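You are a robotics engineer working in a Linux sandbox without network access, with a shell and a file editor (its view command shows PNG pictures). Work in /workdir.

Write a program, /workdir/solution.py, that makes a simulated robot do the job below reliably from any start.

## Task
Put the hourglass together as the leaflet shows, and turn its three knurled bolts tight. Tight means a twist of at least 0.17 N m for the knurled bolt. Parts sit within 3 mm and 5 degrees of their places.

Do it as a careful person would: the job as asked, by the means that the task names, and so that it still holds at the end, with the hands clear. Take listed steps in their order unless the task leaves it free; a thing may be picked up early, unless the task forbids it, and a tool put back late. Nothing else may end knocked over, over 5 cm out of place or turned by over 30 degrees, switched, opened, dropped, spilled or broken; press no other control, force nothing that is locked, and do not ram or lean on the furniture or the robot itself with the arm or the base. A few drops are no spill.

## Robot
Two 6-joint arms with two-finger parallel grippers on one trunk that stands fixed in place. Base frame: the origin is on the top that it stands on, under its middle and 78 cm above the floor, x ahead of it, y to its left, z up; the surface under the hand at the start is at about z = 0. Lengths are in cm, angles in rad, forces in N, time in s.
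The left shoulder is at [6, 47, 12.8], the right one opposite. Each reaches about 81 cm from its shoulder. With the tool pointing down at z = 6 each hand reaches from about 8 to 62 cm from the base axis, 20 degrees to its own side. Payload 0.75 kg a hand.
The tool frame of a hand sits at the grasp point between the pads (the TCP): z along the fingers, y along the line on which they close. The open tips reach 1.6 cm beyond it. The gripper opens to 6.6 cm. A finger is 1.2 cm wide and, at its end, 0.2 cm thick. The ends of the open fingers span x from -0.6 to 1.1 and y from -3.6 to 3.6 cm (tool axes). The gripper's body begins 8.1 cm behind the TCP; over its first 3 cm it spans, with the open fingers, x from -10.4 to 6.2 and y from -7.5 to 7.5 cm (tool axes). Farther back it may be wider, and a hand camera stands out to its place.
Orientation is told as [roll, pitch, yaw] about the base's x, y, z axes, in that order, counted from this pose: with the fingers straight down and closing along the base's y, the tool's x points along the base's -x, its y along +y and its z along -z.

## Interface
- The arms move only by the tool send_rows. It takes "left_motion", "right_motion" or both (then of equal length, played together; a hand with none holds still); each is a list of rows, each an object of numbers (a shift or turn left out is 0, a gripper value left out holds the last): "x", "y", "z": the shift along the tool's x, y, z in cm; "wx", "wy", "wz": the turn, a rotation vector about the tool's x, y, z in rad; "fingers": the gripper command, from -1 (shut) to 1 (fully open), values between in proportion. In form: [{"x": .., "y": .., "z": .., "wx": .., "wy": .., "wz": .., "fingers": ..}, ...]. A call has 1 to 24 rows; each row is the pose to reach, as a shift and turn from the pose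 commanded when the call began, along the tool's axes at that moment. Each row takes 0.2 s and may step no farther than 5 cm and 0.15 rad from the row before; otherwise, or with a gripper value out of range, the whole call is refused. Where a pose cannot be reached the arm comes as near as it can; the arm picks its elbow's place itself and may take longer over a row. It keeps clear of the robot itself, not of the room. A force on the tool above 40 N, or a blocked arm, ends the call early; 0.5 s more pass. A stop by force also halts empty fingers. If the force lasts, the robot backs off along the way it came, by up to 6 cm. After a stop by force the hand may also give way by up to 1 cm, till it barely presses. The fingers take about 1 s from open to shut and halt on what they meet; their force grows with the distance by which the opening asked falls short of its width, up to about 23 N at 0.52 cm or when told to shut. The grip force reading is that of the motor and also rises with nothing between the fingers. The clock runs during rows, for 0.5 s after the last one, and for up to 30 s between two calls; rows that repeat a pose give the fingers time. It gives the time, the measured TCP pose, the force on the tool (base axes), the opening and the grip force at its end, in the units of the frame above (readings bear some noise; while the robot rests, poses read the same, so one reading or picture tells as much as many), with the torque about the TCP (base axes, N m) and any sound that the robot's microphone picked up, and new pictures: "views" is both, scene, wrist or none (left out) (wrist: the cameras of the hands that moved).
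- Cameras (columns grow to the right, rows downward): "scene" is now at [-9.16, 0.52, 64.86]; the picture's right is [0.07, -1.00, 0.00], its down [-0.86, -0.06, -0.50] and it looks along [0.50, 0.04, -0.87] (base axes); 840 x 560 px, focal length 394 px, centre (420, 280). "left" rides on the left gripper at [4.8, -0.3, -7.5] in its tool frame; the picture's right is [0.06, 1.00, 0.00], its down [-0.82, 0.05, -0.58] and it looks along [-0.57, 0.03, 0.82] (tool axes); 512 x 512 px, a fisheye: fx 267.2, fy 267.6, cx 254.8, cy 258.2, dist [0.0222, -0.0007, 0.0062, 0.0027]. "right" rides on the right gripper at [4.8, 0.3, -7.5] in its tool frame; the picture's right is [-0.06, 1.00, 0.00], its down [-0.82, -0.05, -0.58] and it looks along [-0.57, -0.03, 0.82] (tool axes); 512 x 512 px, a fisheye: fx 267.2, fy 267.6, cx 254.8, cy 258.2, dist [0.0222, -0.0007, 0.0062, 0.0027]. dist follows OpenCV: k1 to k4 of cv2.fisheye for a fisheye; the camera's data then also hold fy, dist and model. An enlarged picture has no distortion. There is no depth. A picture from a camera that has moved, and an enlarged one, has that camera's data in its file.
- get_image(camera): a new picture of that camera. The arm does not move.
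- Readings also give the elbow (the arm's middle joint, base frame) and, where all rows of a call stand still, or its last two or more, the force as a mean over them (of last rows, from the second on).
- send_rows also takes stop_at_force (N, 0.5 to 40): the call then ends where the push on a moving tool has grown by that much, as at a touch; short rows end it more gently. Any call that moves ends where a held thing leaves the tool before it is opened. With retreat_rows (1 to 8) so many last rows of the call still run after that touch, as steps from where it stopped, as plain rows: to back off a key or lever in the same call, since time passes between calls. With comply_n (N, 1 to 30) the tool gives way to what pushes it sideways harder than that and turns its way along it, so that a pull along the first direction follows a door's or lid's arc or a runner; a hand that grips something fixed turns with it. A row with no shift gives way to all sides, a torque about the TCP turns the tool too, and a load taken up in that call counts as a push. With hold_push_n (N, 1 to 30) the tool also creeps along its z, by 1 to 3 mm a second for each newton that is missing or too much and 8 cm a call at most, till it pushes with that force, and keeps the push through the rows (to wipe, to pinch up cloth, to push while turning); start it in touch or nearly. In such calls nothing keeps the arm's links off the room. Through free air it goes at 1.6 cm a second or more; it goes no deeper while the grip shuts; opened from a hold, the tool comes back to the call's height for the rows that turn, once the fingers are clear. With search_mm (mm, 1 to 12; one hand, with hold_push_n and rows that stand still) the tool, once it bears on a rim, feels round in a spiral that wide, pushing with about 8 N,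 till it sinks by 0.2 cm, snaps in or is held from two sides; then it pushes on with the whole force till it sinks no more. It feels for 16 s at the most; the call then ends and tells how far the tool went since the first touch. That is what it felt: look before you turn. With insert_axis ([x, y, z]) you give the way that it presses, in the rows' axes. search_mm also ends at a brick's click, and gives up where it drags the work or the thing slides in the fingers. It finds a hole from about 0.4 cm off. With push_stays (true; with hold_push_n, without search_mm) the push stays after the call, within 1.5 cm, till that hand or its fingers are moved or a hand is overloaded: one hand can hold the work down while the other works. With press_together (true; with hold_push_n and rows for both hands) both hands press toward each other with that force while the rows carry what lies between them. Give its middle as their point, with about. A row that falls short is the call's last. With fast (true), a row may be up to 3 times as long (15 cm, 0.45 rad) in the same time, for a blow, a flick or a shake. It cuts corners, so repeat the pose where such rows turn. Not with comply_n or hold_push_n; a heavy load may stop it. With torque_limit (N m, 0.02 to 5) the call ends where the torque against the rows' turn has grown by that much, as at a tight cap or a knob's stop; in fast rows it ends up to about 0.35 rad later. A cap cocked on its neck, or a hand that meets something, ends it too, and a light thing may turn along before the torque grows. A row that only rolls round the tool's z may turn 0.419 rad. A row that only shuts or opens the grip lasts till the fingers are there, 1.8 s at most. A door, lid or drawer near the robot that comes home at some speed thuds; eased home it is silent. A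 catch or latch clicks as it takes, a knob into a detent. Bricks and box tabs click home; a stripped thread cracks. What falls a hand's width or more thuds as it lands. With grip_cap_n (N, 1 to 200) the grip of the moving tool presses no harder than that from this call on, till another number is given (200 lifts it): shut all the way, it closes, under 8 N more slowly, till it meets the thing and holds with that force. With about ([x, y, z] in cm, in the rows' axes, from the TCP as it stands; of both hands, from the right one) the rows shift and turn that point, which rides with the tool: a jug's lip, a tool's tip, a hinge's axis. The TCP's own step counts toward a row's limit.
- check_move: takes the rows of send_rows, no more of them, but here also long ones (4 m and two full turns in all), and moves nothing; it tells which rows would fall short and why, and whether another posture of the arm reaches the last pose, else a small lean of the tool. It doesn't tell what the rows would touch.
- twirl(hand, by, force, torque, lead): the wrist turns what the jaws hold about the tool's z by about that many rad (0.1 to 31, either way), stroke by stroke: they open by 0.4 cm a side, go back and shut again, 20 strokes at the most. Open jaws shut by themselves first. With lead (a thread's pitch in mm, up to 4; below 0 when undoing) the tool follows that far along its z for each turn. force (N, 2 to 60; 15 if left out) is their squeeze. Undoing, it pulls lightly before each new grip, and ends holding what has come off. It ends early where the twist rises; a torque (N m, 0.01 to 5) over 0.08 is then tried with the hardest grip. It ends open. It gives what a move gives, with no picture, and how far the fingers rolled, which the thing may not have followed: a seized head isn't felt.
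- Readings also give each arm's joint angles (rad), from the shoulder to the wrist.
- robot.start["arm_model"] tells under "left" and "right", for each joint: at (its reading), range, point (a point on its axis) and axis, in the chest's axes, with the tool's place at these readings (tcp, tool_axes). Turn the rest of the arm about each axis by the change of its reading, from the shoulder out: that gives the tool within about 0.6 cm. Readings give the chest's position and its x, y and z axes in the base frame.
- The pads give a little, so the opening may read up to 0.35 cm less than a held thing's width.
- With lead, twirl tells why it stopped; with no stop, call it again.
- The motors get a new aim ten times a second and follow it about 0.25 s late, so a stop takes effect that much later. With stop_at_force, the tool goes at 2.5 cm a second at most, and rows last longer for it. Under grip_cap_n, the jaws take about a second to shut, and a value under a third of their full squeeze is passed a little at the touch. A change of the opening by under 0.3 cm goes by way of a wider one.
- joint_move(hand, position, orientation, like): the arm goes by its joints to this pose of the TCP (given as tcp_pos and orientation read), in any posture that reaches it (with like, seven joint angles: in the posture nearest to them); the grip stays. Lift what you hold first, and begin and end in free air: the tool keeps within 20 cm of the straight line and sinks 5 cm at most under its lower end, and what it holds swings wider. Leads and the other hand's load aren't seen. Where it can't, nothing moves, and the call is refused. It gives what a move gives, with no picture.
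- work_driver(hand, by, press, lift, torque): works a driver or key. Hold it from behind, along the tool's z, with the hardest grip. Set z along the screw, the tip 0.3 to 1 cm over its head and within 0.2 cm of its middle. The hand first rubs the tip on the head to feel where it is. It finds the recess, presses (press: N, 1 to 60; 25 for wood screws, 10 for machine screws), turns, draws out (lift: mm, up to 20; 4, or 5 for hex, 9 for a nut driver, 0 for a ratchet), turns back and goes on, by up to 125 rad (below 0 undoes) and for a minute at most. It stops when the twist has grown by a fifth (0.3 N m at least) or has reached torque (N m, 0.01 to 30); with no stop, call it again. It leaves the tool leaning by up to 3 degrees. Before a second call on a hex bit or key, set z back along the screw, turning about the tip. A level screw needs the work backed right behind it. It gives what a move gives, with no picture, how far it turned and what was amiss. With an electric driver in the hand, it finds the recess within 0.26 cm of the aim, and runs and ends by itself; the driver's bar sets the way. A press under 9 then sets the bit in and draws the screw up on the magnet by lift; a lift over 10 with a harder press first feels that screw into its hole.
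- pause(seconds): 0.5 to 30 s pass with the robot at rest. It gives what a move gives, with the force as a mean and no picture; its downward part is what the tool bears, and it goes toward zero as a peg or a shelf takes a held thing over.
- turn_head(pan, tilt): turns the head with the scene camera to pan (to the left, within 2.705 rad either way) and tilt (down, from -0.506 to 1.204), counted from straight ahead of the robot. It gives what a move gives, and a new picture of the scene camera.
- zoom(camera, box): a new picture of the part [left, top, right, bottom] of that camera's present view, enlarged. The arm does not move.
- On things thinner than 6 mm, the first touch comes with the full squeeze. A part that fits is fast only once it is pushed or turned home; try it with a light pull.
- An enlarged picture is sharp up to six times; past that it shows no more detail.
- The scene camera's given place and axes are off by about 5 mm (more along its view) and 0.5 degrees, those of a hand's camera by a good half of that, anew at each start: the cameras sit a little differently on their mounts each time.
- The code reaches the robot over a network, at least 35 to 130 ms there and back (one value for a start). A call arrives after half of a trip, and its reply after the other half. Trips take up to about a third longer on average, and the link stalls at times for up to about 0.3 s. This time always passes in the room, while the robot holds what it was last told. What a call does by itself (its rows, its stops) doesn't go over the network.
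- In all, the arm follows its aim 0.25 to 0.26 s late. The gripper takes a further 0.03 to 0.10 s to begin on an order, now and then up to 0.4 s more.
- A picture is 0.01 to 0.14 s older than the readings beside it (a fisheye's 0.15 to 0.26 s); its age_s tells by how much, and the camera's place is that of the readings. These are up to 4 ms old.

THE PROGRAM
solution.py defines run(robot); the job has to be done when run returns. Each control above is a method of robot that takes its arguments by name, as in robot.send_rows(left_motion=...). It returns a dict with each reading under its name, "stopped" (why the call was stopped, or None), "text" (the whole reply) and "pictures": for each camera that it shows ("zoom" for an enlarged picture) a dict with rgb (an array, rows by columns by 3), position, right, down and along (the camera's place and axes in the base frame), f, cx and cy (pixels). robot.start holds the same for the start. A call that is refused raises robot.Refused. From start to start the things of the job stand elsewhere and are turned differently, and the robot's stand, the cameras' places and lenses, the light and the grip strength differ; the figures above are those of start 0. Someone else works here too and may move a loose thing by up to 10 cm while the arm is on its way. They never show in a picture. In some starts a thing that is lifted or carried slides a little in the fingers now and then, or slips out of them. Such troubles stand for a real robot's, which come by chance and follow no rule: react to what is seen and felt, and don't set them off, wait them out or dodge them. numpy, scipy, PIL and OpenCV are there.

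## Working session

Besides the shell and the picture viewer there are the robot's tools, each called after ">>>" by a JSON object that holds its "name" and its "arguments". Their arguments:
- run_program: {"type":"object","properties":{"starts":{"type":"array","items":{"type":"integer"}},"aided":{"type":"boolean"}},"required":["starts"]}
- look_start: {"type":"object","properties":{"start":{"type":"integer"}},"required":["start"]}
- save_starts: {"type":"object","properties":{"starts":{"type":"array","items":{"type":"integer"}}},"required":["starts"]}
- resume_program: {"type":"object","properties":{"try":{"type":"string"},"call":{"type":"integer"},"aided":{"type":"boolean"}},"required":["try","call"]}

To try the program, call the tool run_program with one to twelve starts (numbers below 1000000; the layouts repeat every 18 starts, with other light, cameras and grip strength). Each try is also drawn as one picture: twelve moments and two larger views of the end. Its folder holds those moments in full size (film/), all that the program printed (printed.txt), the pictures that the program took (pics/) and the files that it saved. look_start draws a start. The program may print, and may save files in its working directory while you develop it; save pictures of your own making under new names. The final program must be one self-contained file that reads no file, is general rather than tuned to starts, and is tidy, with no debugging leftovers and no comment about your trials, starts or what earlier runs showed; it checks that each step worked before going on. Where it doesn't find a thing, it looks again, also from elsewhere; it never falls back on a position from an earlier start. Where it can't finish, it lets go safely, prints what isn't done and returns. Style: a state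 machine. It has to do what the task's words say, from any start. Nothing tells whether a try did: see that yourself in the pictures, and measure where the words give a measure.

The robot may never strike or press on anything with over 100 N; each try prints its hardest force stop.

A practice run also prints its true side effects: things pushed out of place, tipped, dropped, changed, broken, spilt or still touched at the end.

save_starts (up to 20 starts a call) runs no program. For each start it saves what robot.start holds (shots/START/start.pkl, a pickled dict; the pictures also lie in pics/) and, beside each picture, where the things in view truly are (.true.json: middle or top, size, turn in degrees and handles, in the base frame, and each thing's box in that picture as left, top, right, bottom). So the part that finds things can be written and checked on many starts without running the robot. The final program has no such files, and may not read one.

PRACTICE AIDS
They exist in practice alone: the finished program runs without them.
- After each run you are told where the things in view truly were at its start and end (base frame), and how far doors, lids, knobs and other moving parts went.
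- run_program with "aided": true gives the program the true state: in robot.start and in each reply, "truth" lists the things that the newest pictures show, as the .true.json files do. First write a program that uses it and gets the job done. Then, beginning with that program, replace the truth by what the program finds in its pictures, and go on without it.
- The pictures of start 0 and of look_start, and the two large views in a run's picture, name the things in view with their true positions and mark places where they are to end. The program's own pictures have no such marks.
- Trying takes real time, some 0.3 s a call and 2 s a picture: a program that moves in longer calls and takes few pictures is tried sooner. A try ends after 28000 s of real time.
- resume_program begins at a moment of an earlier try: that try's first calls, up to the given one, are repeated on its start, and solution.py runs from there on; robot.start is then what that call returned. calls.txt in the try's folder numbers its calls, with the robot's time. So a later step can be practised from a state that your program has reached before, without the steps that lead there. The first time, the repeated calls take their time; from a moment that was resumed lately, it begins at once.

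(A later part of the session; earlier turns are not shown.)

```bash
cd /workdir; cat src/a_head.py src/c_kinds.py src/d_belief.py src/e_arm.py
```

```text
"""Assembles the hourglass: cork ring, sand glass, cork ring, three pillars, top plate, three bolts.

Parts are found in the scene camera and located by fitting their outlines to the pictures of the
scene camera and the hand cameras. A state machine runs through the leaflet's steps; each step is
checked before the next one begins. Lengths are in cm, angles in rad.
"""
import copy
import itertools
import math
from collections import namedtuple

import cv2
import numpy as np
from scipy.spatial.transform import Rotation

UP = np.array([0.0, 0.0, 1.0])


# ---------------------------------------------------------------------------- rigid motions

def rot_x(a):
    c, s = math.cos(a), math.sin(a)
    return np.array([[1, 0, 0], [0, c, -s], [0, s, c]])


def rot_y(a):
    c, s = math.cos(a), math.sin(a)
    return np.array([[c, 0, s], [0, 1, 0], [-s, 0, c]])


def rot_z(a):
    c, s = math.cos(a), math.sin(a)
    return np.array([[c, -s, 0], [s, c, 0], [0, 0, 1]])


def rot_vec(w):
    return cv2.Rodrigues(np.array(w, float))[0]


def vec_of(R):
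    return Rotation.from_matrix(R[:3, :3]).as_rotvec()


def pose(p=(0, 0, 0), R=None):
    T = np.eye(4)
    T[:3, 3] = p
    if R is not None:
        T[:3, :3] = R
    return T


def inverse(T):
    return pose(-T[:3, :3].T @ T[:3, 3], T[:3, :3].T)


def apply(T, P):
    return np.asarray(P, float) @ T[:3, :3].T + T[:3, 3]


def shifted(T, d):
    return pose(T[:3, 3] + d, T[:3, :3])


def twist(x):
    """The small motion with shift x[:3] and rotation vector x[3:]."""
    return pose(x[:3], rot_vec(x[3:6]))


def untwist(T):
    return np.r_[T[:3, 3], vec_of(T)]


def norm(v):
    return float(np.linalg.norm(v))


def unit(v):
    return v / np.maximum(np.linalg.norm(v, axis=-1, keepdims=True), 1e-12)


def wrap(a, period=2 * math.pi):
    return (a + period / 2) % period - period / 2


def turn_onto(a, b):
    """The shortest rotation that takes direction a to direction b."""
    axis = np.cross(a, b)
    return rot_vec(unit(axis) * math.atan2(norm(axis), a @ b))


def lean(T):
    return math.acos(np.clip(T[2, 2], -1, 1))


def heading(T):
    return math.atan2(T[1, 0], T[0, 0])

def ramp(value, zero, one):
    return np.clip((value - zero) / (one - zero), 0, 1)


def circle(radius, height, count):
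    return [(radius * math.cos(a), radius * math.sin(a), height)
            for a in np.linspace(0, 2 * math.pi, count, False)]


class Trouble(Exception):
    """Something did not go as expected; the state machine decides what to do about it."""


# ---------------------------------------------------------------------------- the kinds of parts

# Where the fingertips hold a part (a point in its frame), its width there, how far the fingers open
# for it, the tool's pitches to choose from, and how high it must rise to come off its stand.
Grip = namedtuple("Grip", "point width opening pitches rise")


class Kind:
    """What is known of a kind of part. Its frame has the origin under its middle and z along its axis.

    hull lists cylinders (x, y, radius, bottom, top) that enclose it; inside and outside are points
    that show, and do not show, its material; level is the height at which it is laid out.
    """

    def __init__(self, name, shape, material, hull, inside, outside, level=0.0, grip=None, turned=True):
        self.name, self.shape, self.material, self.hull = name, shape, material, np.array(hull, float)
        self.stencil, self.inside = np.vstack([inside, outside]), len(inside)
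        self.level, self.grip, self.turned, self.middle = level, grip, turned, UP * shape.height / 2
        self.screen = shape.wall if isinstance(shape, Vessel) else shape
        balls = []
        for x, y, radius, bottom, top in hull:
            size = min(radius, (top - bottom) / 2, 1.3)
            for z in np.linspace(bottom + size, top - size, 1 + math.ceil((top - bottom - 2 * size) / 1.3)):
                balls += [(x + a, y + b, z, size) for a, b, _ in circle(radius - size, 0, 8 if radius > size else 1)]
        self.balls = np.array(balls)


def plate_outline():
    end = [(SEAT_RADIUS + 1.53 * math.cos(a), 1.53 * math.sin(a), 0) for a in np.radians(range(-90, 91, 30))]
    return threefold([(2.0, -1.5, 0)] + end + [(2.0, 1.5, 0)])[:, :2]


BASE = Kind(
    "base",
    Drilled(Lathe([(0, 0), (6.4, 0), (6.4, 2.19), (6.1, 2.5), (2.128, 2.5), (2.128, 1.8), (0, 1.8)],
                  creases=(2,), holes=(4,), skip=(1,), spacing=0.3), 0.58),
    marble, [(0, 0, 6.4, 0, 2.5)], circle(3.3, 2.5, 4) + circle(5.6, 2.5, 8), circle(8.2, 1.2, 12), turned=False)
RING = Kind(
    "cork ring",
    Lathe([(1.23, 0), (1.98, 0), (2.1, 0.12), (2.1, 1.58), (1.98, 1.7), (1.23, 1.7), (1.23, 0)]),
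    cork, [(0, 0, 2.1, 0, 1.7)], circle(1.66, 1.7, 8), circle(3.3, 0.85, 8),
    grip=Grip((0, 0, 0.9), 4.2, 5.8, (0.1, 0.2, 0.3), 1.5))
GLASS = Kind(
    "sand glass",
    Vessel(Lathe(mirrored([(0, 0), (1.05, 0), (1.19, 0.14), (1.19, 1.1), (1.62, 1.1), (2.35, 1.75), (2.5, 2.55),
                           (2.28, 3.4), (1.55, 4.45), (0.35, 5.6)], 11.2)),
           Lathe([(0, 0.1), (1.07, 0.1), (1.07, 1.2), (1.55, 1.2), (2.24, 1.8), (2.38, 2.46), (0, 3.75)])),
    sand, [(0, 0, 1.2, 0, 11.2), (0, 0, 2.5, 1.3, 9.9)], circle(1.4, 2.6, 6), circle(3.7, 2.4, 8),
    grip=Grip((0, 0, 10.25), 2.38, 4.2, (0.1, 0.2, 0.3), 2.2))
PILLAR = Kind(
    "pillar",
    Lathe(mirrored([(0.32, 0), (0.41, 0), (0.538, 0.14), (0.538, 0.7), (0.888, 0.7), (0.888, 1.92), (0.735, 2.21),
                    (0.888, 2.5)], 13.1) + [(0.32, 0)], holes=(15,), skip=(0,)),
    walnut, [(0, 0, 0.9, 0, 13.1)], [(0, 0, z) for z in np.linspace(1, 12.3, 8)],
    [(x, 0, z) for x in (-1.9, 1.9) for z in (2, 5, 8, 11)], level=1.6,
    grip=Grip((0, 0, 9.8), 1.78, 3.4, (0.35, 0.5), 3.6))
PLATE = Kind(
    "top plate",
    Drilled(Prism(plate_outline(), 1.2), 0.625),
    walnut, [(0, 0, 2.5, 0, 1.2)] + [(x, y, 1.6, 0, 1.2) for x, y, _ in SEATS],
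    threefold([(1.5, 0, 1.2), (3.2, 0, 1.2), (5.0, 0.95, 1.2), (5.0, -0.95, 1.2)]),
    threefold([(-4.2, 0, 0.6), (4.4, 3.2, 0.6), (4.4, -3.2, 0.6), (7.5, 0, 0.6)]),
    grip=Grip((3.1, 0, 0.25), 3.0, 4.8, (0.1, 0.2, 0.3), 1.5), turned=False)
BOLT = Kind(
    "knurled bolt",
    Lathe([(0, 0), (0.245, 0), (0.245, 14.25), (1.13, 14.25), (1.235, 14.36), (1.235, 15.72), (1.1, 15.85),
           (0, 15.85)]),
    brass, [(0, 0, 0.3, 0, 14.3), (0, 0, 1.25, 14.25, 15.85)],
    circle(0.6, 15.3, 4) + [(0, 0, z) for z in (5, 7.5, 10, 12.5)], circle(2.5, 15, 6), level=0.6,
    grip=Grip((0, 0, 14.4), 2.47, 4.2, (0.65, 0.55, 0.4), 4.6))
HEAD_GRIP = UP * 16.2


# ---------------------------------------------------------------------------- the belief about the world

class Belief:
    """One joint Gaussian over the errors of the cameras, of the arms and of the parts' poses."""

    def __init__(self):
        self.slots, self.mean, self.cov = {}, np.zeros(0), np.zeros((0, 0))

    def renew(self, name, sigma, keep=0.0):
        """Forgets all but the share keep of what is known about a block, whose spread is sigma."""
        sigma = np.asarray(sigma, float)
        if name not in self.slots:
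            self.slots[name] = np.arange(len(self.mean), len(self.mean) + len(sigma))
            self.mean, self.cov = np.pad(self.mean, (0, len(sigma))), np.pad(self.cov, (0, len(sigma)))
        i = self.slots[name]
        self.mean[i] *= keep
        self.cov[i] *= keep
        self.cov[:, i] *= keep
        self.cov[i, i] += (1 - keep ** 2) * sigma ** 2

    def loosen(self, name, sigma):
        i = self.slots[name]
        self.cov[i, i] += np.asarray(sigma, float) ** 2

    def stir(self, motion):
        """Allows for an unknown amount of one motion, which several blocks make together."""
        way = np.zeros(len(self.mean))
        for name, share in motion.items():
            way[self.slots[name]] = share
        self.cov += np.outer(way, way)

    def get(self, name, x=None):
        return (self.mean if x is None else x)[self.slots[name]]

    def slopes(self, relation, blocks):
        """How a pose that depends on these blocks shifts and turns with the state."""
        back, slopes = inverse(relation(self.mean)), np.zeros((6, len(self.mean)))
        for i in np.concatenate([self.slots[name] for name in set(blocks)]):
            x = self.mean.copy()
            x[i] += 1e-5
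            D = back @ relation(x)
            slopes[:, i] = np.array([*D[:3, 3], D[2, 1], D[0, 2], D[1, 0]]) * 1e5
        return slopes

    def absorb(self, relation, slopes, sight):
        """Takes in the pose that a sight has found for this relation."""
        gain, x = self.cov @ slopes.T @ np.linalg.inv(sight.spread), self.mean
        found = sight.expected @ twist(sight.offset)
        for _ in range(3):
            x = self.mean + gain @ (untwist(inverse(relation(x)) @ found) + slopes @ (x - self.mean))
        cov = self.cov - gain @ (sight.spread - sight.settled) @ gain.T
        self.mean, self.cov = x, (cov + cov.T) / 2


class Part:
    """A rigid part that lies on the table, sits on another part or is held by an arm."""

    def __init__(self, belief, name, kind):
        self.belief, self.name, self.kind = belief, name, kind
        self.parent, self.anchor, self.offset = None, np.eye(4), np.eye(4)
        self.known, self.fallen, self.showing, self.freedom = False, False, 0.0, np.zeros(6)

    def put(self, T, sigma, freedom, parent=None, pivot=(0, 0, 0)):
        """Sets the pose in the world, how well it is known and how far a jolt may change it.

        Both are shifts and turns about the pivot, in the part's axes.
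        """
        self.parent, self.known, self.freedom = parent, True, np.array(freedom)
        self.anchor, self.offset = T @ pose(pivot), pose(-np.asarray(pivot, float))
        if parent is not None:
            self.anchor = inverse(parent.at()) @ self.anchor
        self.belief.renew(self.name, sigma)

    def at(self, x=None):
        T = self.anchor @ twist(self.belief.get(self.name, x)) @ self.offset
        return T if self.parent is None else self.parent.at(x) @ T

    def blocks(self):
        return [self.name] + (self.parent.blocks() if self.parent is not None else [])

    def middle(self):
        return apply(self.at(), self.kind.middle)

    def balls(self):
        return np.c_[apply(self.at(), self.kind.balls[:, :3]), self.kind.balls[:, 3]]

    def cylinders(self):
        """Rows of middle, axis, radius and half length."""
        T, hull = self.at(), self.kind.hull
        middles = apply(T, np.c_[hull[:, :2], hull[:, 3:].mean(1)])
        return np.c_[middles, np.tile(T[:3, 2], (len(hull), 1)), hull[:, 2], (hull[:, 4] - hull[:, 3]) / 2]


def table_tone(view):
    """The usual tone of the table between the arms."""
    grid = np.stack(np.meshgrid(np.arange(5, 50.0), np.arange(-20, 25.0), [0.0]), -1).reshape(-1, 1, 3)
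    U = view.project(apply(inverse(view.given), grid))
    tones = tone(sample(view.smooth, U)[view.shows(U)])
    return np.median(tones[tones[:, 0] > np.percentile(tones[:, 0], 80) - 0.5], 0)


class SceneCamera:
    def __init__(self, belief, picture):
        self.belief, self.name, self.whole = belief, "scene", View(picture)
        self.table_tone = table_tone(self.whole)
        belief.renew("scene", [0.5, 0.5, 0.8, 0.01, 0.01, 0.01])

    def at(self, x=None, q=None):
        return self.whole.given @ twist(self.belief.get("scene", x))

    def blocks(self):
        return ["scene"]


class HandCamera:
    def __init__(self, belief, arm, picture):
        self.belief, self.arm, self.whole, self.name = belief, arm, View(picture), arm.side
        self.table_tone = table_tone(self.whole)
        self.mount = inverse(arm.forward(arm.q)) @ self.whole.given
        belief.renew(arm.side + " camera", [0.3, 0.3, 0.45, 0.006, 0.006, 0.006])

    def at(self, x=None, q=None):
        return self.arm.at(x, q) @ self.mount @ twist(self.belief.get(self.name + " camera", x))

    def blocks(self):
        return self.arm.blocks() + [self.name + " camera"]


# ---------------------------------------------------------------------------- the arms

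TOOL_DOWN = np.diag([-1.0, 1.0, -1.0])
TOOL_AHEAD = np.array([[0, 0, 1.0], [0, 1, 0], [-1, 0, 0]])
UPPER_ARM, FOREARM, HAND_LENGTH = np.array([6.0, 0, 30.0]), 30.0, 20.0
JOINTS = [0, 1, 3, 4, 5, 6]
PLAY = np.array([1.2, 1.2, 1.5, 2.5, 2.5, 2.5]) * 1e-3


def tool_axes(azimuth, pitch):
    """The fingers point down, raised by pitch toward the azimuth, and close along a level line."""
    return rot_z(azimuth) @ rot_y(-pitch) @ TOOL_DOWN


class Linkage:
    """The kinematics of one arm: as its motors read it, and corrected by the belief."""

    def __init__(self, belief, side, start):
        self.belief, self.side, self.sign = belief, side, 1 if side == "right" else -1
        model = start["arm_model"][side]
        self.shoulder = np.round(np.add(model["point"][1], start["chest position"]), 1)
        self.low, self.high = np.array(model["range"])[JOINTS].T
        self.q = np.array(start[side + "_joint angles"])[JOINTS]
        self.read(start)
        belief.renew(side + " zero", [0.025, 0.01, 0.012, 0.05, 0.04, 0.04])
        belief.renew(side + " flex", [0.005, 0.005, 0.02, 0.025])
        belief.renew(side + " play", PLAY)

    def read(self, reply):
        R = Rotation.from_euler("xyz", reply[self.side + "_orientation"]).as_matrix() @ TOOL_DOWN
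        rough = np.array(reply[self.side + "_joint angles"])[JOINTS]
        q = self.solve(pose(reply[self.side + "_tcp_pos"], R), rough)
        self.q = q if q is not None and np.abs(q - rough).max() < 0.02 else rough
        self.gap = reply[self.side + "_finger_gap"]
        self.squeeze = reply[self.side + "_grasp_force"]
        self.force, self.torque = np.array(reply[self.side + "_ft_force"]), np.array(reply[self.side + "_ft_torque"])

    def links(self, q):
        """Elbow, wrist and tool pose for these joint angles."""
        A = rot_z(self.sign * q[0]) @ rot_y(q[1])
        B = A @ rot_y(q[2] - math.pi / 2)
        C = B @ rot_x(self.sign * q[3]) @ rot_y(q[4]) @ rot_x(self.sign * q[5])
        elbow = self.shoulder + A @ UPPER_ARM
        wrist = elbow + FOREARM * B[:, 0]
        return elbow, wrist, pose(wrist + HAND_LENGTH * C[:, 0], C @ TOOL_AHEAD)

    def forward(self, q):
        return self.links(q)[2]

    def solve(self, T, like=None):
        """Joint angles for a tool pose, elbow up; the wrist is flipped only if like has it so."""
        w = T[:3, 3] - HAND_LENGTH * T[:3, 2] - self.shoulder
        azimuth, out, upper = math.atan2(w[1], w[0]), math.hypot(w[0], w[1]), norm(UPPER_ARM)
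        c = (upper ** 2 + w @ w - FOREARM ** 2) / (2 * upper * norm(w))
        if abs(c) > 1:
            return None
        raised = math.atan2(w[2], out) + math.acos(c)
        slope = math.atan2(w[2] - upper * math.sin(raised), out - upper * math.cos(raised))
        shoulder = math.pi / 2 - raised - math.atan2(UPPER_ARM[0], UPPER_ARM[2])
        M = (rot_z(azimuth) @ rot_y(-slope)).T @ T[:3, :3] @ TOOL_AHEAD.T
        s = -1 if like is not None and like[4] < 0 else 1
        return np.array([self.sign * azimuth, shoulder, math.pi / 2 - shoulder - slope,
                         self.sign * math.atan2(s * M[1, 0], -s * M[2, 0]),
                         s * math.acos(np.clip(M[0, 0], -1, 1)),
                         self.sign * math.atan2(s * M[0, 1], s * M[0, 2])])

    def error(self, q, x=None):
        """How far the joints truly stand from these readings: zero offsets, sag and play."""
        elbow, wrist, T = self.links(q)
        load = T[:3, 3] - 11 * T[:3, 2]
        across, along = rot_z(self.sign * q[0])[:, 1], (wrist - elbow) / FOREARM
        bend = rot_vec(along * self.sign * q[3]) @ across
        arms = [(across, load - self.shoulder), (across, load - elbow),
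                (self.sign * along, load - wrist), (bend, load - wrist)]
        levers = np.array([a[1] * r[0] - a[0] * r[1] for a, r in arms]) / FOREARM
        error = self.belief.get(self.side + " zero", x) + self.belief.get(self.side + " play", x)
        error[1:5] += levers * self.belief.get(self.side + " flex", x)
        return error

    def at(self, x=None, q=None):
        """The tool's true pose, now or at the readings q."""
        q = self.q if q is None else q
        return self.forward(q + self.error(q, x))

    def blocks(self):
        return [self.side + name for name in (" zero", " flex", " play")]

    def joints_for(self, T):
        """The readings at which the tool truly stands at T, or None if that is beyond the arm."""
        q = self.solve(T)
        return None if q is None else q - self.error(q - self.error(q))

    def leeway(self, q):
        """The least angle that any joint has left before a stop or a stretched-out posture."""
        if q is None:
            return -1.0
        return min((q - self.low).min(), (self.high - q).min(), q[4] - 0.15, q[2] - 0.3)


# The hand's shape in the tool's frame. A finger's sections give z, its x from and to, and its inner
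# and outer y, counted from half the gap. Balls give x, y, z and radius.
TIP = np.array([0.37, 0, 1.5])
FINGER = np.array([(1.5, -0.15, 0.9, -0.1, 0.15), (0.4, -0.7, 1.1, 0, 0.5), (-0.9, -1.2, 1.4, 0.12, 1.1),
                   (-2.3, -1.7, 1.7, 0.27, 1.8), (-3.8, -2.25, 2.05, 0.42, 2.45), (-5.3, -2.8, 3.0, 0.58, 2.7),
                   (-7.2, -2.2, 2.4, 0.7, 2.7)])
FINGER_BALLS = np.array([(x, (inner + outer) / 2, z, r) for z, left, right, inner, outer in FINGER
                         for r in [(outer - inner) / 2] for x in np.linspace(left + r, right - r, 3)])
BODY_BALLS = np.array([(0, y, -9.2, 2.3) for y in (-5.6, -2.8, 0, 2.8, 5.6)] + [
    (5.1, 0, -8.4, 1.3), (0, 0, -12, 3.7), (-4.8, 0, -12, 2.4), (-8.4, 0, -11.8, 3.6), (0, 0, -17, 4), (0, 0, -21, 4.2)])


def finger_corners(gap, side, first, last, margin):
    return np.array([(x, side * (gap / 2 + y), z + margin) for z, left, right, inner, outer in FINGER[first:last]
                     for x in (left - margin, right + margin) for y in (inner - margin, outer + margin)])


class Arm(Linkage):
    """An arm that is moved by rows, with the sag and the friction of its joints allowed for."""

    def __init__(self, link, belief, side, start):
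        super().__init__(belief, side, start)
        self.link, self.load, self.camera, self.calibrated = link, None, None, False
        self.aim, self.trim, self.lead, self.adrift = self.q, np.zeros(6), np.zeros(6), True
        self.home = self.solve(pose((28, -36 * self.sign, 27), tool_axes(0.46 * self.sign, 0.2)))

    def update(self, reply):
        before = self.q
        self.read(reply)
        moved = np.abs(self.q - before).max()
        if moved > 3e-4:
            self.belief.renew(self.side + " play", PLAY, 0.9 * math.exp(-moved / 0.3))

    def balls(self, q=None, gap=None):
        """Balls that enclose the fingers, the hand and the forearm."""
        q = self.q if q is None else q
        elbow, wrist, T = self.links(q + self.error(q))
        finger = FINGER_BALLS + (0, (self.gap if gap is None else gap) / 2, 0, 0)
        hand = np.vstack([finger, finger * (1, -1, 1, 1), BODY_BALLS])
        forearm = np.c_[np.linspace(wrist, elbow, 7)[1:], np.full(6, 4.2)]
        return np.vstack([np.c_[apply(T, hand[:, :3]), hand[:, 3]], forearm])

    def holds(self):
        return self.load is not None and abs(self.gap - self.load.kind.grip.width) < 0.7

    def aim_for(self, q):
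        """The command that leaves the joints at q: ahead of them by their sag and their lead on friction."""
        reach = norm((self.links(q)[1] - self.shoulder)[:2]) / FOREARM
        sag = np.array([0, 4.4 - 18.4 * reach, -7.4, 1.5, -1.8, 0])
        drag = np.array([2.4, 5.2 + 9.5 * reach, 5.9, 1.4, 2.9, 1.9])
        return q + self.trim + 1e-3 * (sag + drag * self.lead)

    def jump(self, q):
        """Goes by the robot's own joint move, after which the commanded pose is known."""
        self.trim, self.lead = np.zeros((2, 6))
        aim = self.aim_for(q)
        T = self.forward(aim)
        angles = Rotation.from_matrix(T[:3, :3] @ TOOL_DOWN.T).as_euler("xyz")
        reply = self.link.call("joint_move", hand=self.side, position=T[:3, 3].tolist(),
                               orientation=angles.tolist(), like=np.insert(q, 2, 0).tolist())
        self.aim, self.adrift = aim, False
        self.check(reply)

    def check(self, reply):
        if reply["stopped"] or "out of reach" in reply["text"]:
            self.aim, self.adrift = self.q, True
            raise Trouble(f"the {self.side} arm stopped short: {reply['stopped'] or 'out of reach'}")
        if self.load is not None and not self.holds():
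            raise Trouble(f"the {self.load.kind.name} has left the fingers")

    def send(self, aims, gap=None):
        """Commands these joint angles, one a row, and the fingers' gap."""
        steps = [self.aim]
        for aim in aims:
            step = untwist(inverse(self.forward(steps[-1])) @ self.forward(aim))
            count = max(1, math.ceil(max(norm(step[:3]) / 4.5, norm(step[3:]) / 0.135)))
            steps += list(np.linspace(steps[-1], aim, count + 1)[1:])
        fingers = {} if gap is None else {"fingers": float(np.clip(gap / 3.3 - 1, -1, 1))}
        for first in range(1, len(steps), 24):
            back, batch = inverse(self.forward(self.aim)), steps[first:first + 24]
            rows = [dict(zip(("x", "y", "z", "wx", "wy", "wz"), untwist(back @ self.forward(aim)).tolist()), **fingers)
                    for aim in batch]
            reply = self.link.call("send_rows", **{self.side + "_motion": rows})
            self.aim = batch[-1]
            self.check(reply)

    def follow(self, path, gap=None, free=True):
        """Moves through these joint readings. In free air, what is missing at the end trims the next move.

        The shoulder's command ends well within its band of friction, so that the arm does not creep.
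        """
        anchor, aims = self.q, []
        for q in path:
            moving = np.abs(q - anchor) > 7e-4
            self.lead, anchor = np.where(moving, np.sign(q - anchor), self.lead), np.where(moving, q, anchor)
            aims.append(self.aim_for(q))
        self.lead[1] *= 0.5
        self.send([(self.aim + aims[0]) / 2] + aims + [aims[-1]] * 2 + [self.aim_for(path[-1])], gap)
        if free:
            self.trim = self.trim + 0.4 * np.clip(path[-1] - self.q, -0.015, 0.015)

    def swing(self, goal, gap=None):
        """Turns all joints evenly to the readings goal, high above the table."""
        self.follow(list(np.linspace(self.q, goal, 2 + int(norm(goal - self.q) / 0.11))[1:]), gap, free=False)

    def inch(self, T, point):
        """A small step that takes a point of the tool, and its heading, toward T by shoulder and wrist alone.

        The robot ignores steps under a millimetre, so the shoulder's command swings within its friction.
        """
        now, used = self.at(), np.eye(6)[[1, 3, 4, 5]]

        def change(A):
            return np.r_[apply(A, point) - apply(now, point), 5 * vec_of(A[:3, :3] @ now[:3, :3].T)[2]]

        slopes = np.array([change(self.at(q=self.q + 1e-4 * joint)) * 1e4 for joint in used])
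        step = np.linalg.solve(slopes @ slopes.T + np.eye(4), slopes @ (change(T) * (0.75, 0.75, 1, 0.75))) @ used
        way = np.sign(step) * (np.abs(step) > (0, 1.5e-3, 0, 6e-4, 6e-4, 1.5e-3))
        self.trim = self.trim + self.aim - self.aim_for(self.q)
        backlash = np.array([0, 0.7, 0, 0.7, 0.3, 0.7])
        self.lead = np.where((way != 0) & (way * self.lead < backlash), backlash * way, self.lead)
        aim = self.aim_for(self.q + np.abs(way) * np.clip(step, -0.03, 0.03))
        swung = aim - used[0] * math.copysign(0.006, self.lead[1])
        self.send([(self.aim + swung) / 2, swung, aim, aim])

    def line(self, goal, vias=(), point=TIP, pace=2.5):
        """Readings that take a point of the tool straight to the readings goal; None if out of reach."""
        start, end = self.at(), self.at(q=goal)
        corners = np.array([apply(start, point), *vias, apply(end, point)])
        marks = np.r_[0, np.cumsum(np.linalg.norm(np.diff(corners, axis=0), axis=1) + 1e-6)]
        count = math.ceil(1.25 * max(marks[-1] / pace, norm(goal - self.q) * 20 / pace))
        speeds = np.minimum(np.minimum(np.arange(1, count + 1), np.arange(count, 0, -1)), 3)
        path, least = [], min(0.02, self.leeway(self.q) - 0.01, self.leeway(goal))
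        for t in np.cumsum(speeds)[:-1] / speeds.sum():
            R = self.at(q=self.q + t * (goal - self.q))[:3, :3]
            q = self.joints_for(pose([np.interp(t * marks[-1], marks, c) for c in corners.T] - R @ point, R))
            if self.leeway(q) < least or np.abs(q - (path[-1] if path else self.q)).max() > 0.5:
                return None
            path.append(q)
        return path + [goal]

    def glide(self, T, point=TIP, pace=1.2, free=True):
        """Takes the tool to the true pose T, and this point of it in a straight line."""
        goal = self.joints_for(T)
        path = self.line(goal, point=point, pace=pace) if self.leeway(goal) > 0.01 else None
        if path is None:
            raise Trouble(f"the {self.side} arm cannot reach")
        self.follow(path, free=free)

    def settle(self, T, point=TIP, within=0.1, pace=1.2):
        """Takes the tool to T and corrects until a point of it stands there; its height may be off by more."""
        for _ in range(6):
            off = norm((apply(self.at(), point) - apply(T, point)) * (1, 1, 0.5))
            if off > 0.45 or norm(vec_of(inverse(T) @ self.at())) > 0.03:
                self.glide(T, point, pace)
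            elif off > within:
                self.inch(T, point)

    def fingers(self, gap):
        self.send([self.aim] * 3, gap)

    def roll(self, angle):
        """Turns the tool about its own axis, clockwise as seen from behind."""
        count = 1 + int(abs(angle) / 0.41)
        rows = [{"wz": float(angle * min((k + 1) / count, 1))} for k in range(count + 2)]
        reply = self.link.call("send_rows", **{self.side + "_motion": rows})
        self.aim = self.aim + np.eye(6)[5] * self.sign * angle
        self.lead[5] = np.sign(self.sign * angle)
        self.check(reply)
```

```bash
cd /workdir; cat src/f_world.py
```

```text
# ---------------------------------------------------------------------------- seeing and finding

class Link:
    """Passes calls to the robot and its readings to the arms."""

    def __init__(self, robot):
        self.robot, self.arms = robot, []

    def call(self, name, **arguments):
        try:
            reply = getattr(self.robot, name)(**arguments)
        except self.robot.Refused as refusal:
            raise Trouble(f"{name} was refused: {refusal}") from refusal
        if "left_tcp_pos" in reply:
            for arm in self.arms:
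                arm.update(reply)
        return reply


# A picture with its camera and the readings of that camera's arm.
Shot = namedtuple("Shot", "view camera q")
SIGHT_ERROR = np.diag(np.array([0.012, 0.012, 0.02, 0.0012, 0.0012, 0.002]) ** 2)
LOOSE, SLIDING = (0.25, 0.25, 0.25, 0.05, 0.05, 0.03), (0.3, 0.3, 0, 0, 0, 0.05)


class World:
    """The arms, the cameras and the parts, with all that is believed about them."""

    def __init__(self, robot):
        self.link, self.belief, self.chance = Link(robot), Belief(), np.random.default_rng(0)
        self.arms = self.link.arms = [Arm(self.link, self.belief, side, robot.start) for side in ("left", "right")]
        for arm in self.arms:
            arm.camera = HandCamera(self.belief, arm, robot.start["pictures"][arm.side])
        counts = [(BASE, 1), (PLATE, 1), (PILLAR, 3), (BOLT, 3), (GLASS, 1), (RING, 2)]
        self.parts = [Part(self.belief, f"{kind.name} {i + 1}", kind) for kind, count in counts for i in range(count)]
        self.base, self.scene, self.pan, self.clutter = self.parts[0], None, None, []

    def other(self, arm):
        return self.arms[arm is self.arms[0]]

    def turn_head(self, pan, tilt):
        if pan != self.pan:
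            picture = self.link.call("turn_head", pan=pan, tilt=tilt)["pictures"]["scene"]
            self.scene, self.pan = SceneCamera(self.belief, picture), pan

    def shoot(self, camera, balls=None):
        """A new picture with the robot blanked out, enlarged on these balls if any are given."""
        back, whole, reach = inverse(camera.at()), camera.whole, 200.0
        if balls is None:
            picture = self.link.call("get_image", camera=camera.name)["pictures"][camera.name]
        else:
            C = apply(back, balls[:, :3])
            U, distance = whole.project(C), np.linalg.norm(C, axis=1)
            pad = (whole.focal[0] * (balls[:, 3] + 0.7) / distance)[:, None]
            low, high, reach = (U - pad).min(0), (U + pad).max(0), distance.max() + 6
            half = whole.size * np.clip(((high - low) / whole.size).max(), 1 / 6, 0.6) / 2
            centre = np.clip((low + high) / 2, half, whole.size - half)
            box = [int(c) for c in (*(centre - half), *(centre + half))]
            picture = self.link.call("zoom", camera=camera.name, box=box)["pictures"]["zoom"]
        view = View(picture, camera.table_tone)
        for arm in self.arms:
            tool, own = back @ arm.at(), camera is arm.camera
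            for side, (first, last) in itertools.product((-1, 1), ((0, 3), (2, 5), (4, 7))):
                if norm(tool[:3, 3]) < reach:
                    view.blank(apply(tool, finger_corners(arm.gap, side, first, last, 0.12 if own else 0.2)))
            for *middle, radius in [] if own else arm.balls()[2 * len(FINGER_BALLS):]:
                middle = apply(back, middle)
                if radius < norm(middle) < reach:
                    view.blank(middle + np.array(circle(1.1 * radius, 0, 12)) @ turn_onto(UP, middle).T)
        return Shot(view, camera, None if camera is self.scene else camera.arm.q)

    def sight(self, shot, part):
        """A part in a picture, fitted from where it is believed to be; None if too little of it would show."""
        def relation(x):
            return inverse(shot.camera.at(x, shot.q)) @ part.at(x) @ pose(part.kind.middle)

        slopes = self.belief.slopes(relation, shot.camera.blocks() + part.blocks())
        back = inverse(shot.camera.at(q=shot.q))
        blockers = [(p.kind.screen, back @ p.at()) for p in self.parts
                    if p.known and p is not part and norm(p.middle() - part.middle()) < 22]
        sight = Sight(shot.view, part.kind, relation(None), slopes @ self.belief.cov @ slopes.T + SIGHT_ERROR, blockers)
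        return None if sight.trace.count < 20 else (sight.solve(self.chance), relation, slopes)

    def study(self, shot, part, least=0.45):
        """Takes in what a picture shows of a part. True if it is there, False if not, None if it is hidden.

        A part that fits poorly may have been jolted, so it is looked for once more in a wider range.
        """
        found = self.sight(shot, part)
        if found is None:
            return None
        if found[0].merit() < 0.7:
            firm = self.belief.cov.copy()
            self.belief.loosen(part.name, part.freedom)
            wider = self.sight(shot, part)
            if wider[0].merit() > max(found[0].merit() + 0.15, 0.55):
                found = wider
            else:
                self.belief.cov = firm
        sight, relation, slopes = found
        if sight.support < least or sight.surprise > 6 or sight.trace.count < 15:
            return False
        self.belief.absorb(relation, slopes, sight)
        return True

    def look(self, camera, parts, balls=None):
        shot = self.shoot(camera, balls)
        return [self.study(shot, part) for part in parts]

    def confirm(self, part, shots):
        """In how many of the nearest pictures a part shows, and in how many it is missing."""
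        nearest = sorted(shots, key=lambda shot: norm(shot.camera.at(q=shot.q)[:3, 3] - part.middle()))
        before, verdicts = (self.belief.mean.copy(), self.belief.cov.copy()), []
        for shot in nearest:
            if len(verdicts) - verdicts.count(None) < 5:
                verdicts.append(self.study(shot, part))
        if verdicts.count(True) < verdicts.count(False):
            self.belief.mean, self.belief.cov = before
        return verdicts.count(True), verdicts.count(False)

    def showing(self, shot, part, hidden):
        """How much of a part's material shows where it is believed to be; hidden if the robot covers it."""
        T = inverse(shot.camera.at(q=shot.q)) @ part.at()
        U = shot.view.project(apply(T, part.kind.stencil[:part.kind.inside]))[None]
        if not shot.view.shows(U).all():
            return hidden
        return float(part.kind.material(shot.view.tones(sample(shot.view.smooth, U))).mean())

    def sway(self, frame, amount):
        """Allows for a push on the frame's top, which shifts and twists the plate and leans the pillars."""
        for shift, turn in (((amount, 0, 0), 0), ((0, amount, 0), 0), ((0, 0, 0), amount / SEAT_RADIUS)):
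            motion = {}
            for part in frame:
                T = part.at()
                moved = shift + turn * np.cross(UP, T[:3, 3] - self.base.at()[:3, 3])
                parts = (moved, turn * UP) if part.kind is PLATE else (0 * UP, np.cross(UP, moved) / 12.4)
                motion[part.name] = (np.array(parts) @ T[:3, :3]).ravel()
            self.belief.stir(motion)

    def rate(self, kind, origins, R, shots):
        """How well the pictures agree with a part at each origin, turned by R."""
        total, weight = np.zeros(len(origins)), np.full(len(origins), 0.3)
        for shot, mask in shots:
            T, axes = shot.camera.at(q=shot.q), R.T[None]
            if kind.turned:
                side = unit(np.cross(R[:, 2], T[:3, 3] - origins - R @ kind.middle))
                axes = np.stack([side, np.cross(R[:, 2], side), 0 * side + R[:, 2]], 1)
            U = shot.view.project(apply(inverse(T), origins[:, None] + kind.stencil @ axes))
            shown = shot.view.shows(U)
            found = sample(mask, U) * shown
            inside, outside = (found[:, part].sum(1) / np.maximum(shown[:, part].sum(1), 1)
                               for part in (slice(kind.inside), slice(kind.inside, None)))
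            share = shown.mean(1) ** 3 * (2 if shot.camera is self.scene else 1)
            total, weight = total + share * (inside - outside), weight + share
        return total / weight

    def find(self, kind, shots, stances):
        """Likely poses for a part of this kind, the best first. Stances are its poses over the origin."""
        masked = [(shot, shot.view.mask(kind.material)) for shot in shots]
        grid = np.stack(np.meshgrid(np.arange(2, 58.0), np.arange(-36, 48.0), [0.0]), -1).reshape(-1, 3)
        fine = np.stack(np.meshgrid(*[np.linspace(-0.6, 0.6, 5)] * 2, [0.0]), -1).reshape(-1, 3)
        found = []
        for T in stances:
            origins = grid + T[:3, 3]
            near = origins[self.rate(kind, origins, T[:3, :3], masked[:3]) > 0.05]
            if len(near):
                near = near[np.argsort(-self.rate(kind, near, T[:3, :3], masked))[:30]]
                near = (near[:, None] + fine).reshape(-1, 3)
                found += zip(self.rate(kind, near, T[:3, :3], masked), (pose(p, T[:3, :3]) for p in near))
        return [T for score, T in sorted(found, key=lambda f: -f[0]) if score > 0.25]

    def has_room(self, kind, T):
        """Whether a part at T would be clear of the fixtures and of the parts that are known."""
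        taken = np.vstack([FIXTURES] + [p.cylinders() for p in self.parts if p.known])
        return gaps(np.c_[apply(T, kind.balls[:, :3]), kind.balls[:, 3]], taken).min() > -0.4

    def locate(self, parts, shots):
        """Finds parts of one kind as they are laid out, or else as they may have fallen."""
        if parts and not any(part.fallen for part in parts):
            kind = parts[0].kind
            found, tilt = self.find(kind, shots, stances(kind)), 0.02 if kind.level else 0.004
            for part in parts:
                T = next((T for T in found if self.has_room(kind, T)), None)
                if T is not None:
                    part.put(T, [0.5, 0.5, 0.3 if kind is GLASS else 0.05, tilt, tilt, 0.01 if kind.turned else 0.1],
                             np.add(SLIDING, (0, 0, 0, tilt, tilt, 0)))
        parts = [part for part in parts if not part.known]
        found = self.find(parts[0].kind, shots, stances(parts[0].kind, fallen=True)) if parts else []
        for part in parts:
            part.fallen, tried = True, []
            for T in found:
                middle = apply(T, part.kind.middle)
                if len(tried) < 4 and all(norm(middle - other) > 2 for other in tried) and self.has_room(part.kind, T):
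                    tried.append(middle)
                    part.put(T, [0.6, 0.6, 0.6, 0.12, 0.12, 0.12], LOOSE, pivot=part.kind.middle)
                    shown, missed = self.confirm(part, shots)
                    part.known = shown >= max(missed, 2)
                    if part.known:
                        break

    def find_base(self, shots):
        """Finds the base in the scene camera, turned so that its holes lie on the darkest spots of their circle."""
        base, before = self.base, heading(self.base.at()) if self.base.name in self.belief.slots else 0.0
        for T in self.find(BASE, shots, stances(BASE))[:1]:
            base.put(T @ pose(R=rot_z(before)), [0.5, 0.5, 0.02, 0.002, 0.002, 0.1], SLIDING)
            close = self.shoot(self.scene, base.balls())
            self.study(close, base, least=0.3)
            T, turns = base.at(), np.linspace(-THIRD / 2, THIRD / 2, 120, False)
            spots = np.array([SEATS @ rot_z(a).T + 2.4 * UP for a in turns])
            U = close.view.project(apply(inverse(self.scene.at()) @ T, spots))
            brightness = tone(sample(cv2.GaussianBlur(close.view.smooth, (0, 0), 5), U))[..., 0].sum(1)
            base.put(T @ pose(R=rot_z(turns[brightness.argmin()])), [0.3, 0.3, 0.02, 0.002, 0.002, 0.03], SLIDING)
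            if self.study(close, base):
                return True
        base.known = False
        return False

    def map_clutter(self, view):
        """Distances to whatever else stands on the table: low stands, and tall things at its edges."""
        grid = np.stack(np.meshgrid(np.arange(0, 80, 0.5), np.arange(-60, 60, 0.5), [0.0]), -1)[:, :, 0]
        U = view.project(apply(inverse(self.scene.at()), grid))
        tones, shown = view.tones(sample(view.smooth, U)), view.shows(U)
        pale = shown & (tones[..., 2] < -0.14) & (tones[..., 1] < -0.05) & (tones[..., 0] > -0.6)
        green = shown & (marble(tones) > 0.5)
        apart = np.linalg.norm(grid - self.base.at()[:3, 3], axis=-1) > 9.5
        for part in self.parts:
            if part.known and part.kind is GLASS:
                pale &= np.linalg.norm(grid - part.at()[:3, 3], axis=-1) > 3
        self.clutter = []
        for cells, height, pad in ((pale & apart, 4.0, 0.0), (green & apart, 13.0, 1.5),
                                   (pale & (grid[..., 0] > 54) & (np.abs(grid[..., 1]) < 25), 27.0, 0.0)):
            cells = cv2.morphologyEx(cells.astype(np.uint8), cv2.MORPH_OPEN, np.ones((7, 7), np.uint8))
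            self.clutter.append((np.minimum(cv2.distanceTransform(1 - cells, cv2.DIST_L2, 5) / 2 - pad, 50), height))

    def clutter_gap(self, balls):
        cells = np.clip((balls[:, :2] + (0, 60)) * 2, 0, (159, 239)).astype(int)
        return min([50.0] + [(np.hypot(np.maximum(distance[cells[:, 1], cells[:, 0]], 0),
                                       np.maximum(balls[:, 2] - height, 0)) - balls[:, 3]).min()
                             for distance, height in self.clutter])


# The camera post and the feet of the arms, as rows of middle, axis, radius and half length.
FIXTURES = np.array([(0, 0, 1.5, 0, 0, 1, 5.5, 1.5), (0, 0, 35, 0, 0, 1, 3, 35)] + [
    (6, y, z, 0, 0, 1, radius, z) for y in (-47, 47) for radius, z in ((11, 1.5), (7.5, 9))], float)


def gaps(balls, cylinders):
    """The gap between each ball and each cylinder; below zero where they overlap."""
    d = balls[:, None, :3] - cylinders[:, :3]
    along = (d * cylinders[:, 3:6]).sum(-1)
    out = np.sqrt(np.maximum((d * d).sum(-1) - along ** 2, 0)) - cylinders[:, 6]
    along = np.abs(along) - cylinders[:, 7]
    return np.minimum(np.maximum(out, along), 0) + np.hypot(np.maximum(out, 0), np.maximum(along, 0)) - balls[:, 3:]


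def ball_gap(a, b):
    return (np.linalg.norm(a[:, None, :3] - b[:, :3], axis=-1) - a[:, 3:] - b[:, 3]).min()


def stances(kind, fallen=False):
    """The poses over the origin in which a part is laid out, or may lie on the table, a stand or the base."""
    turns = [0] if kind is not PLATE else np.linspace(0, THIRD, 10, False)
    found = [pose(UP * level, rot_z(a)) for a in turns for level in [kind.level] + [0, 1.6, 2.5, 4] * fallen]
    if fallen and kind is not PLATE:
        radius, tilt = kind.hull[:, 2].max(), math.pi / 2 - 0.07 * (kind is BOLT)
        for a, level in itertools.product(np.linspace(0, 2 * math.pi, 32, False), (0, 1.6)):
            R = rot_z(a) @ rot_y(tilt)
            found.append(pose(UP * (level + (0.75 if kind is BOLT else radius)) - R @ kind.middle, R))
    return found
```

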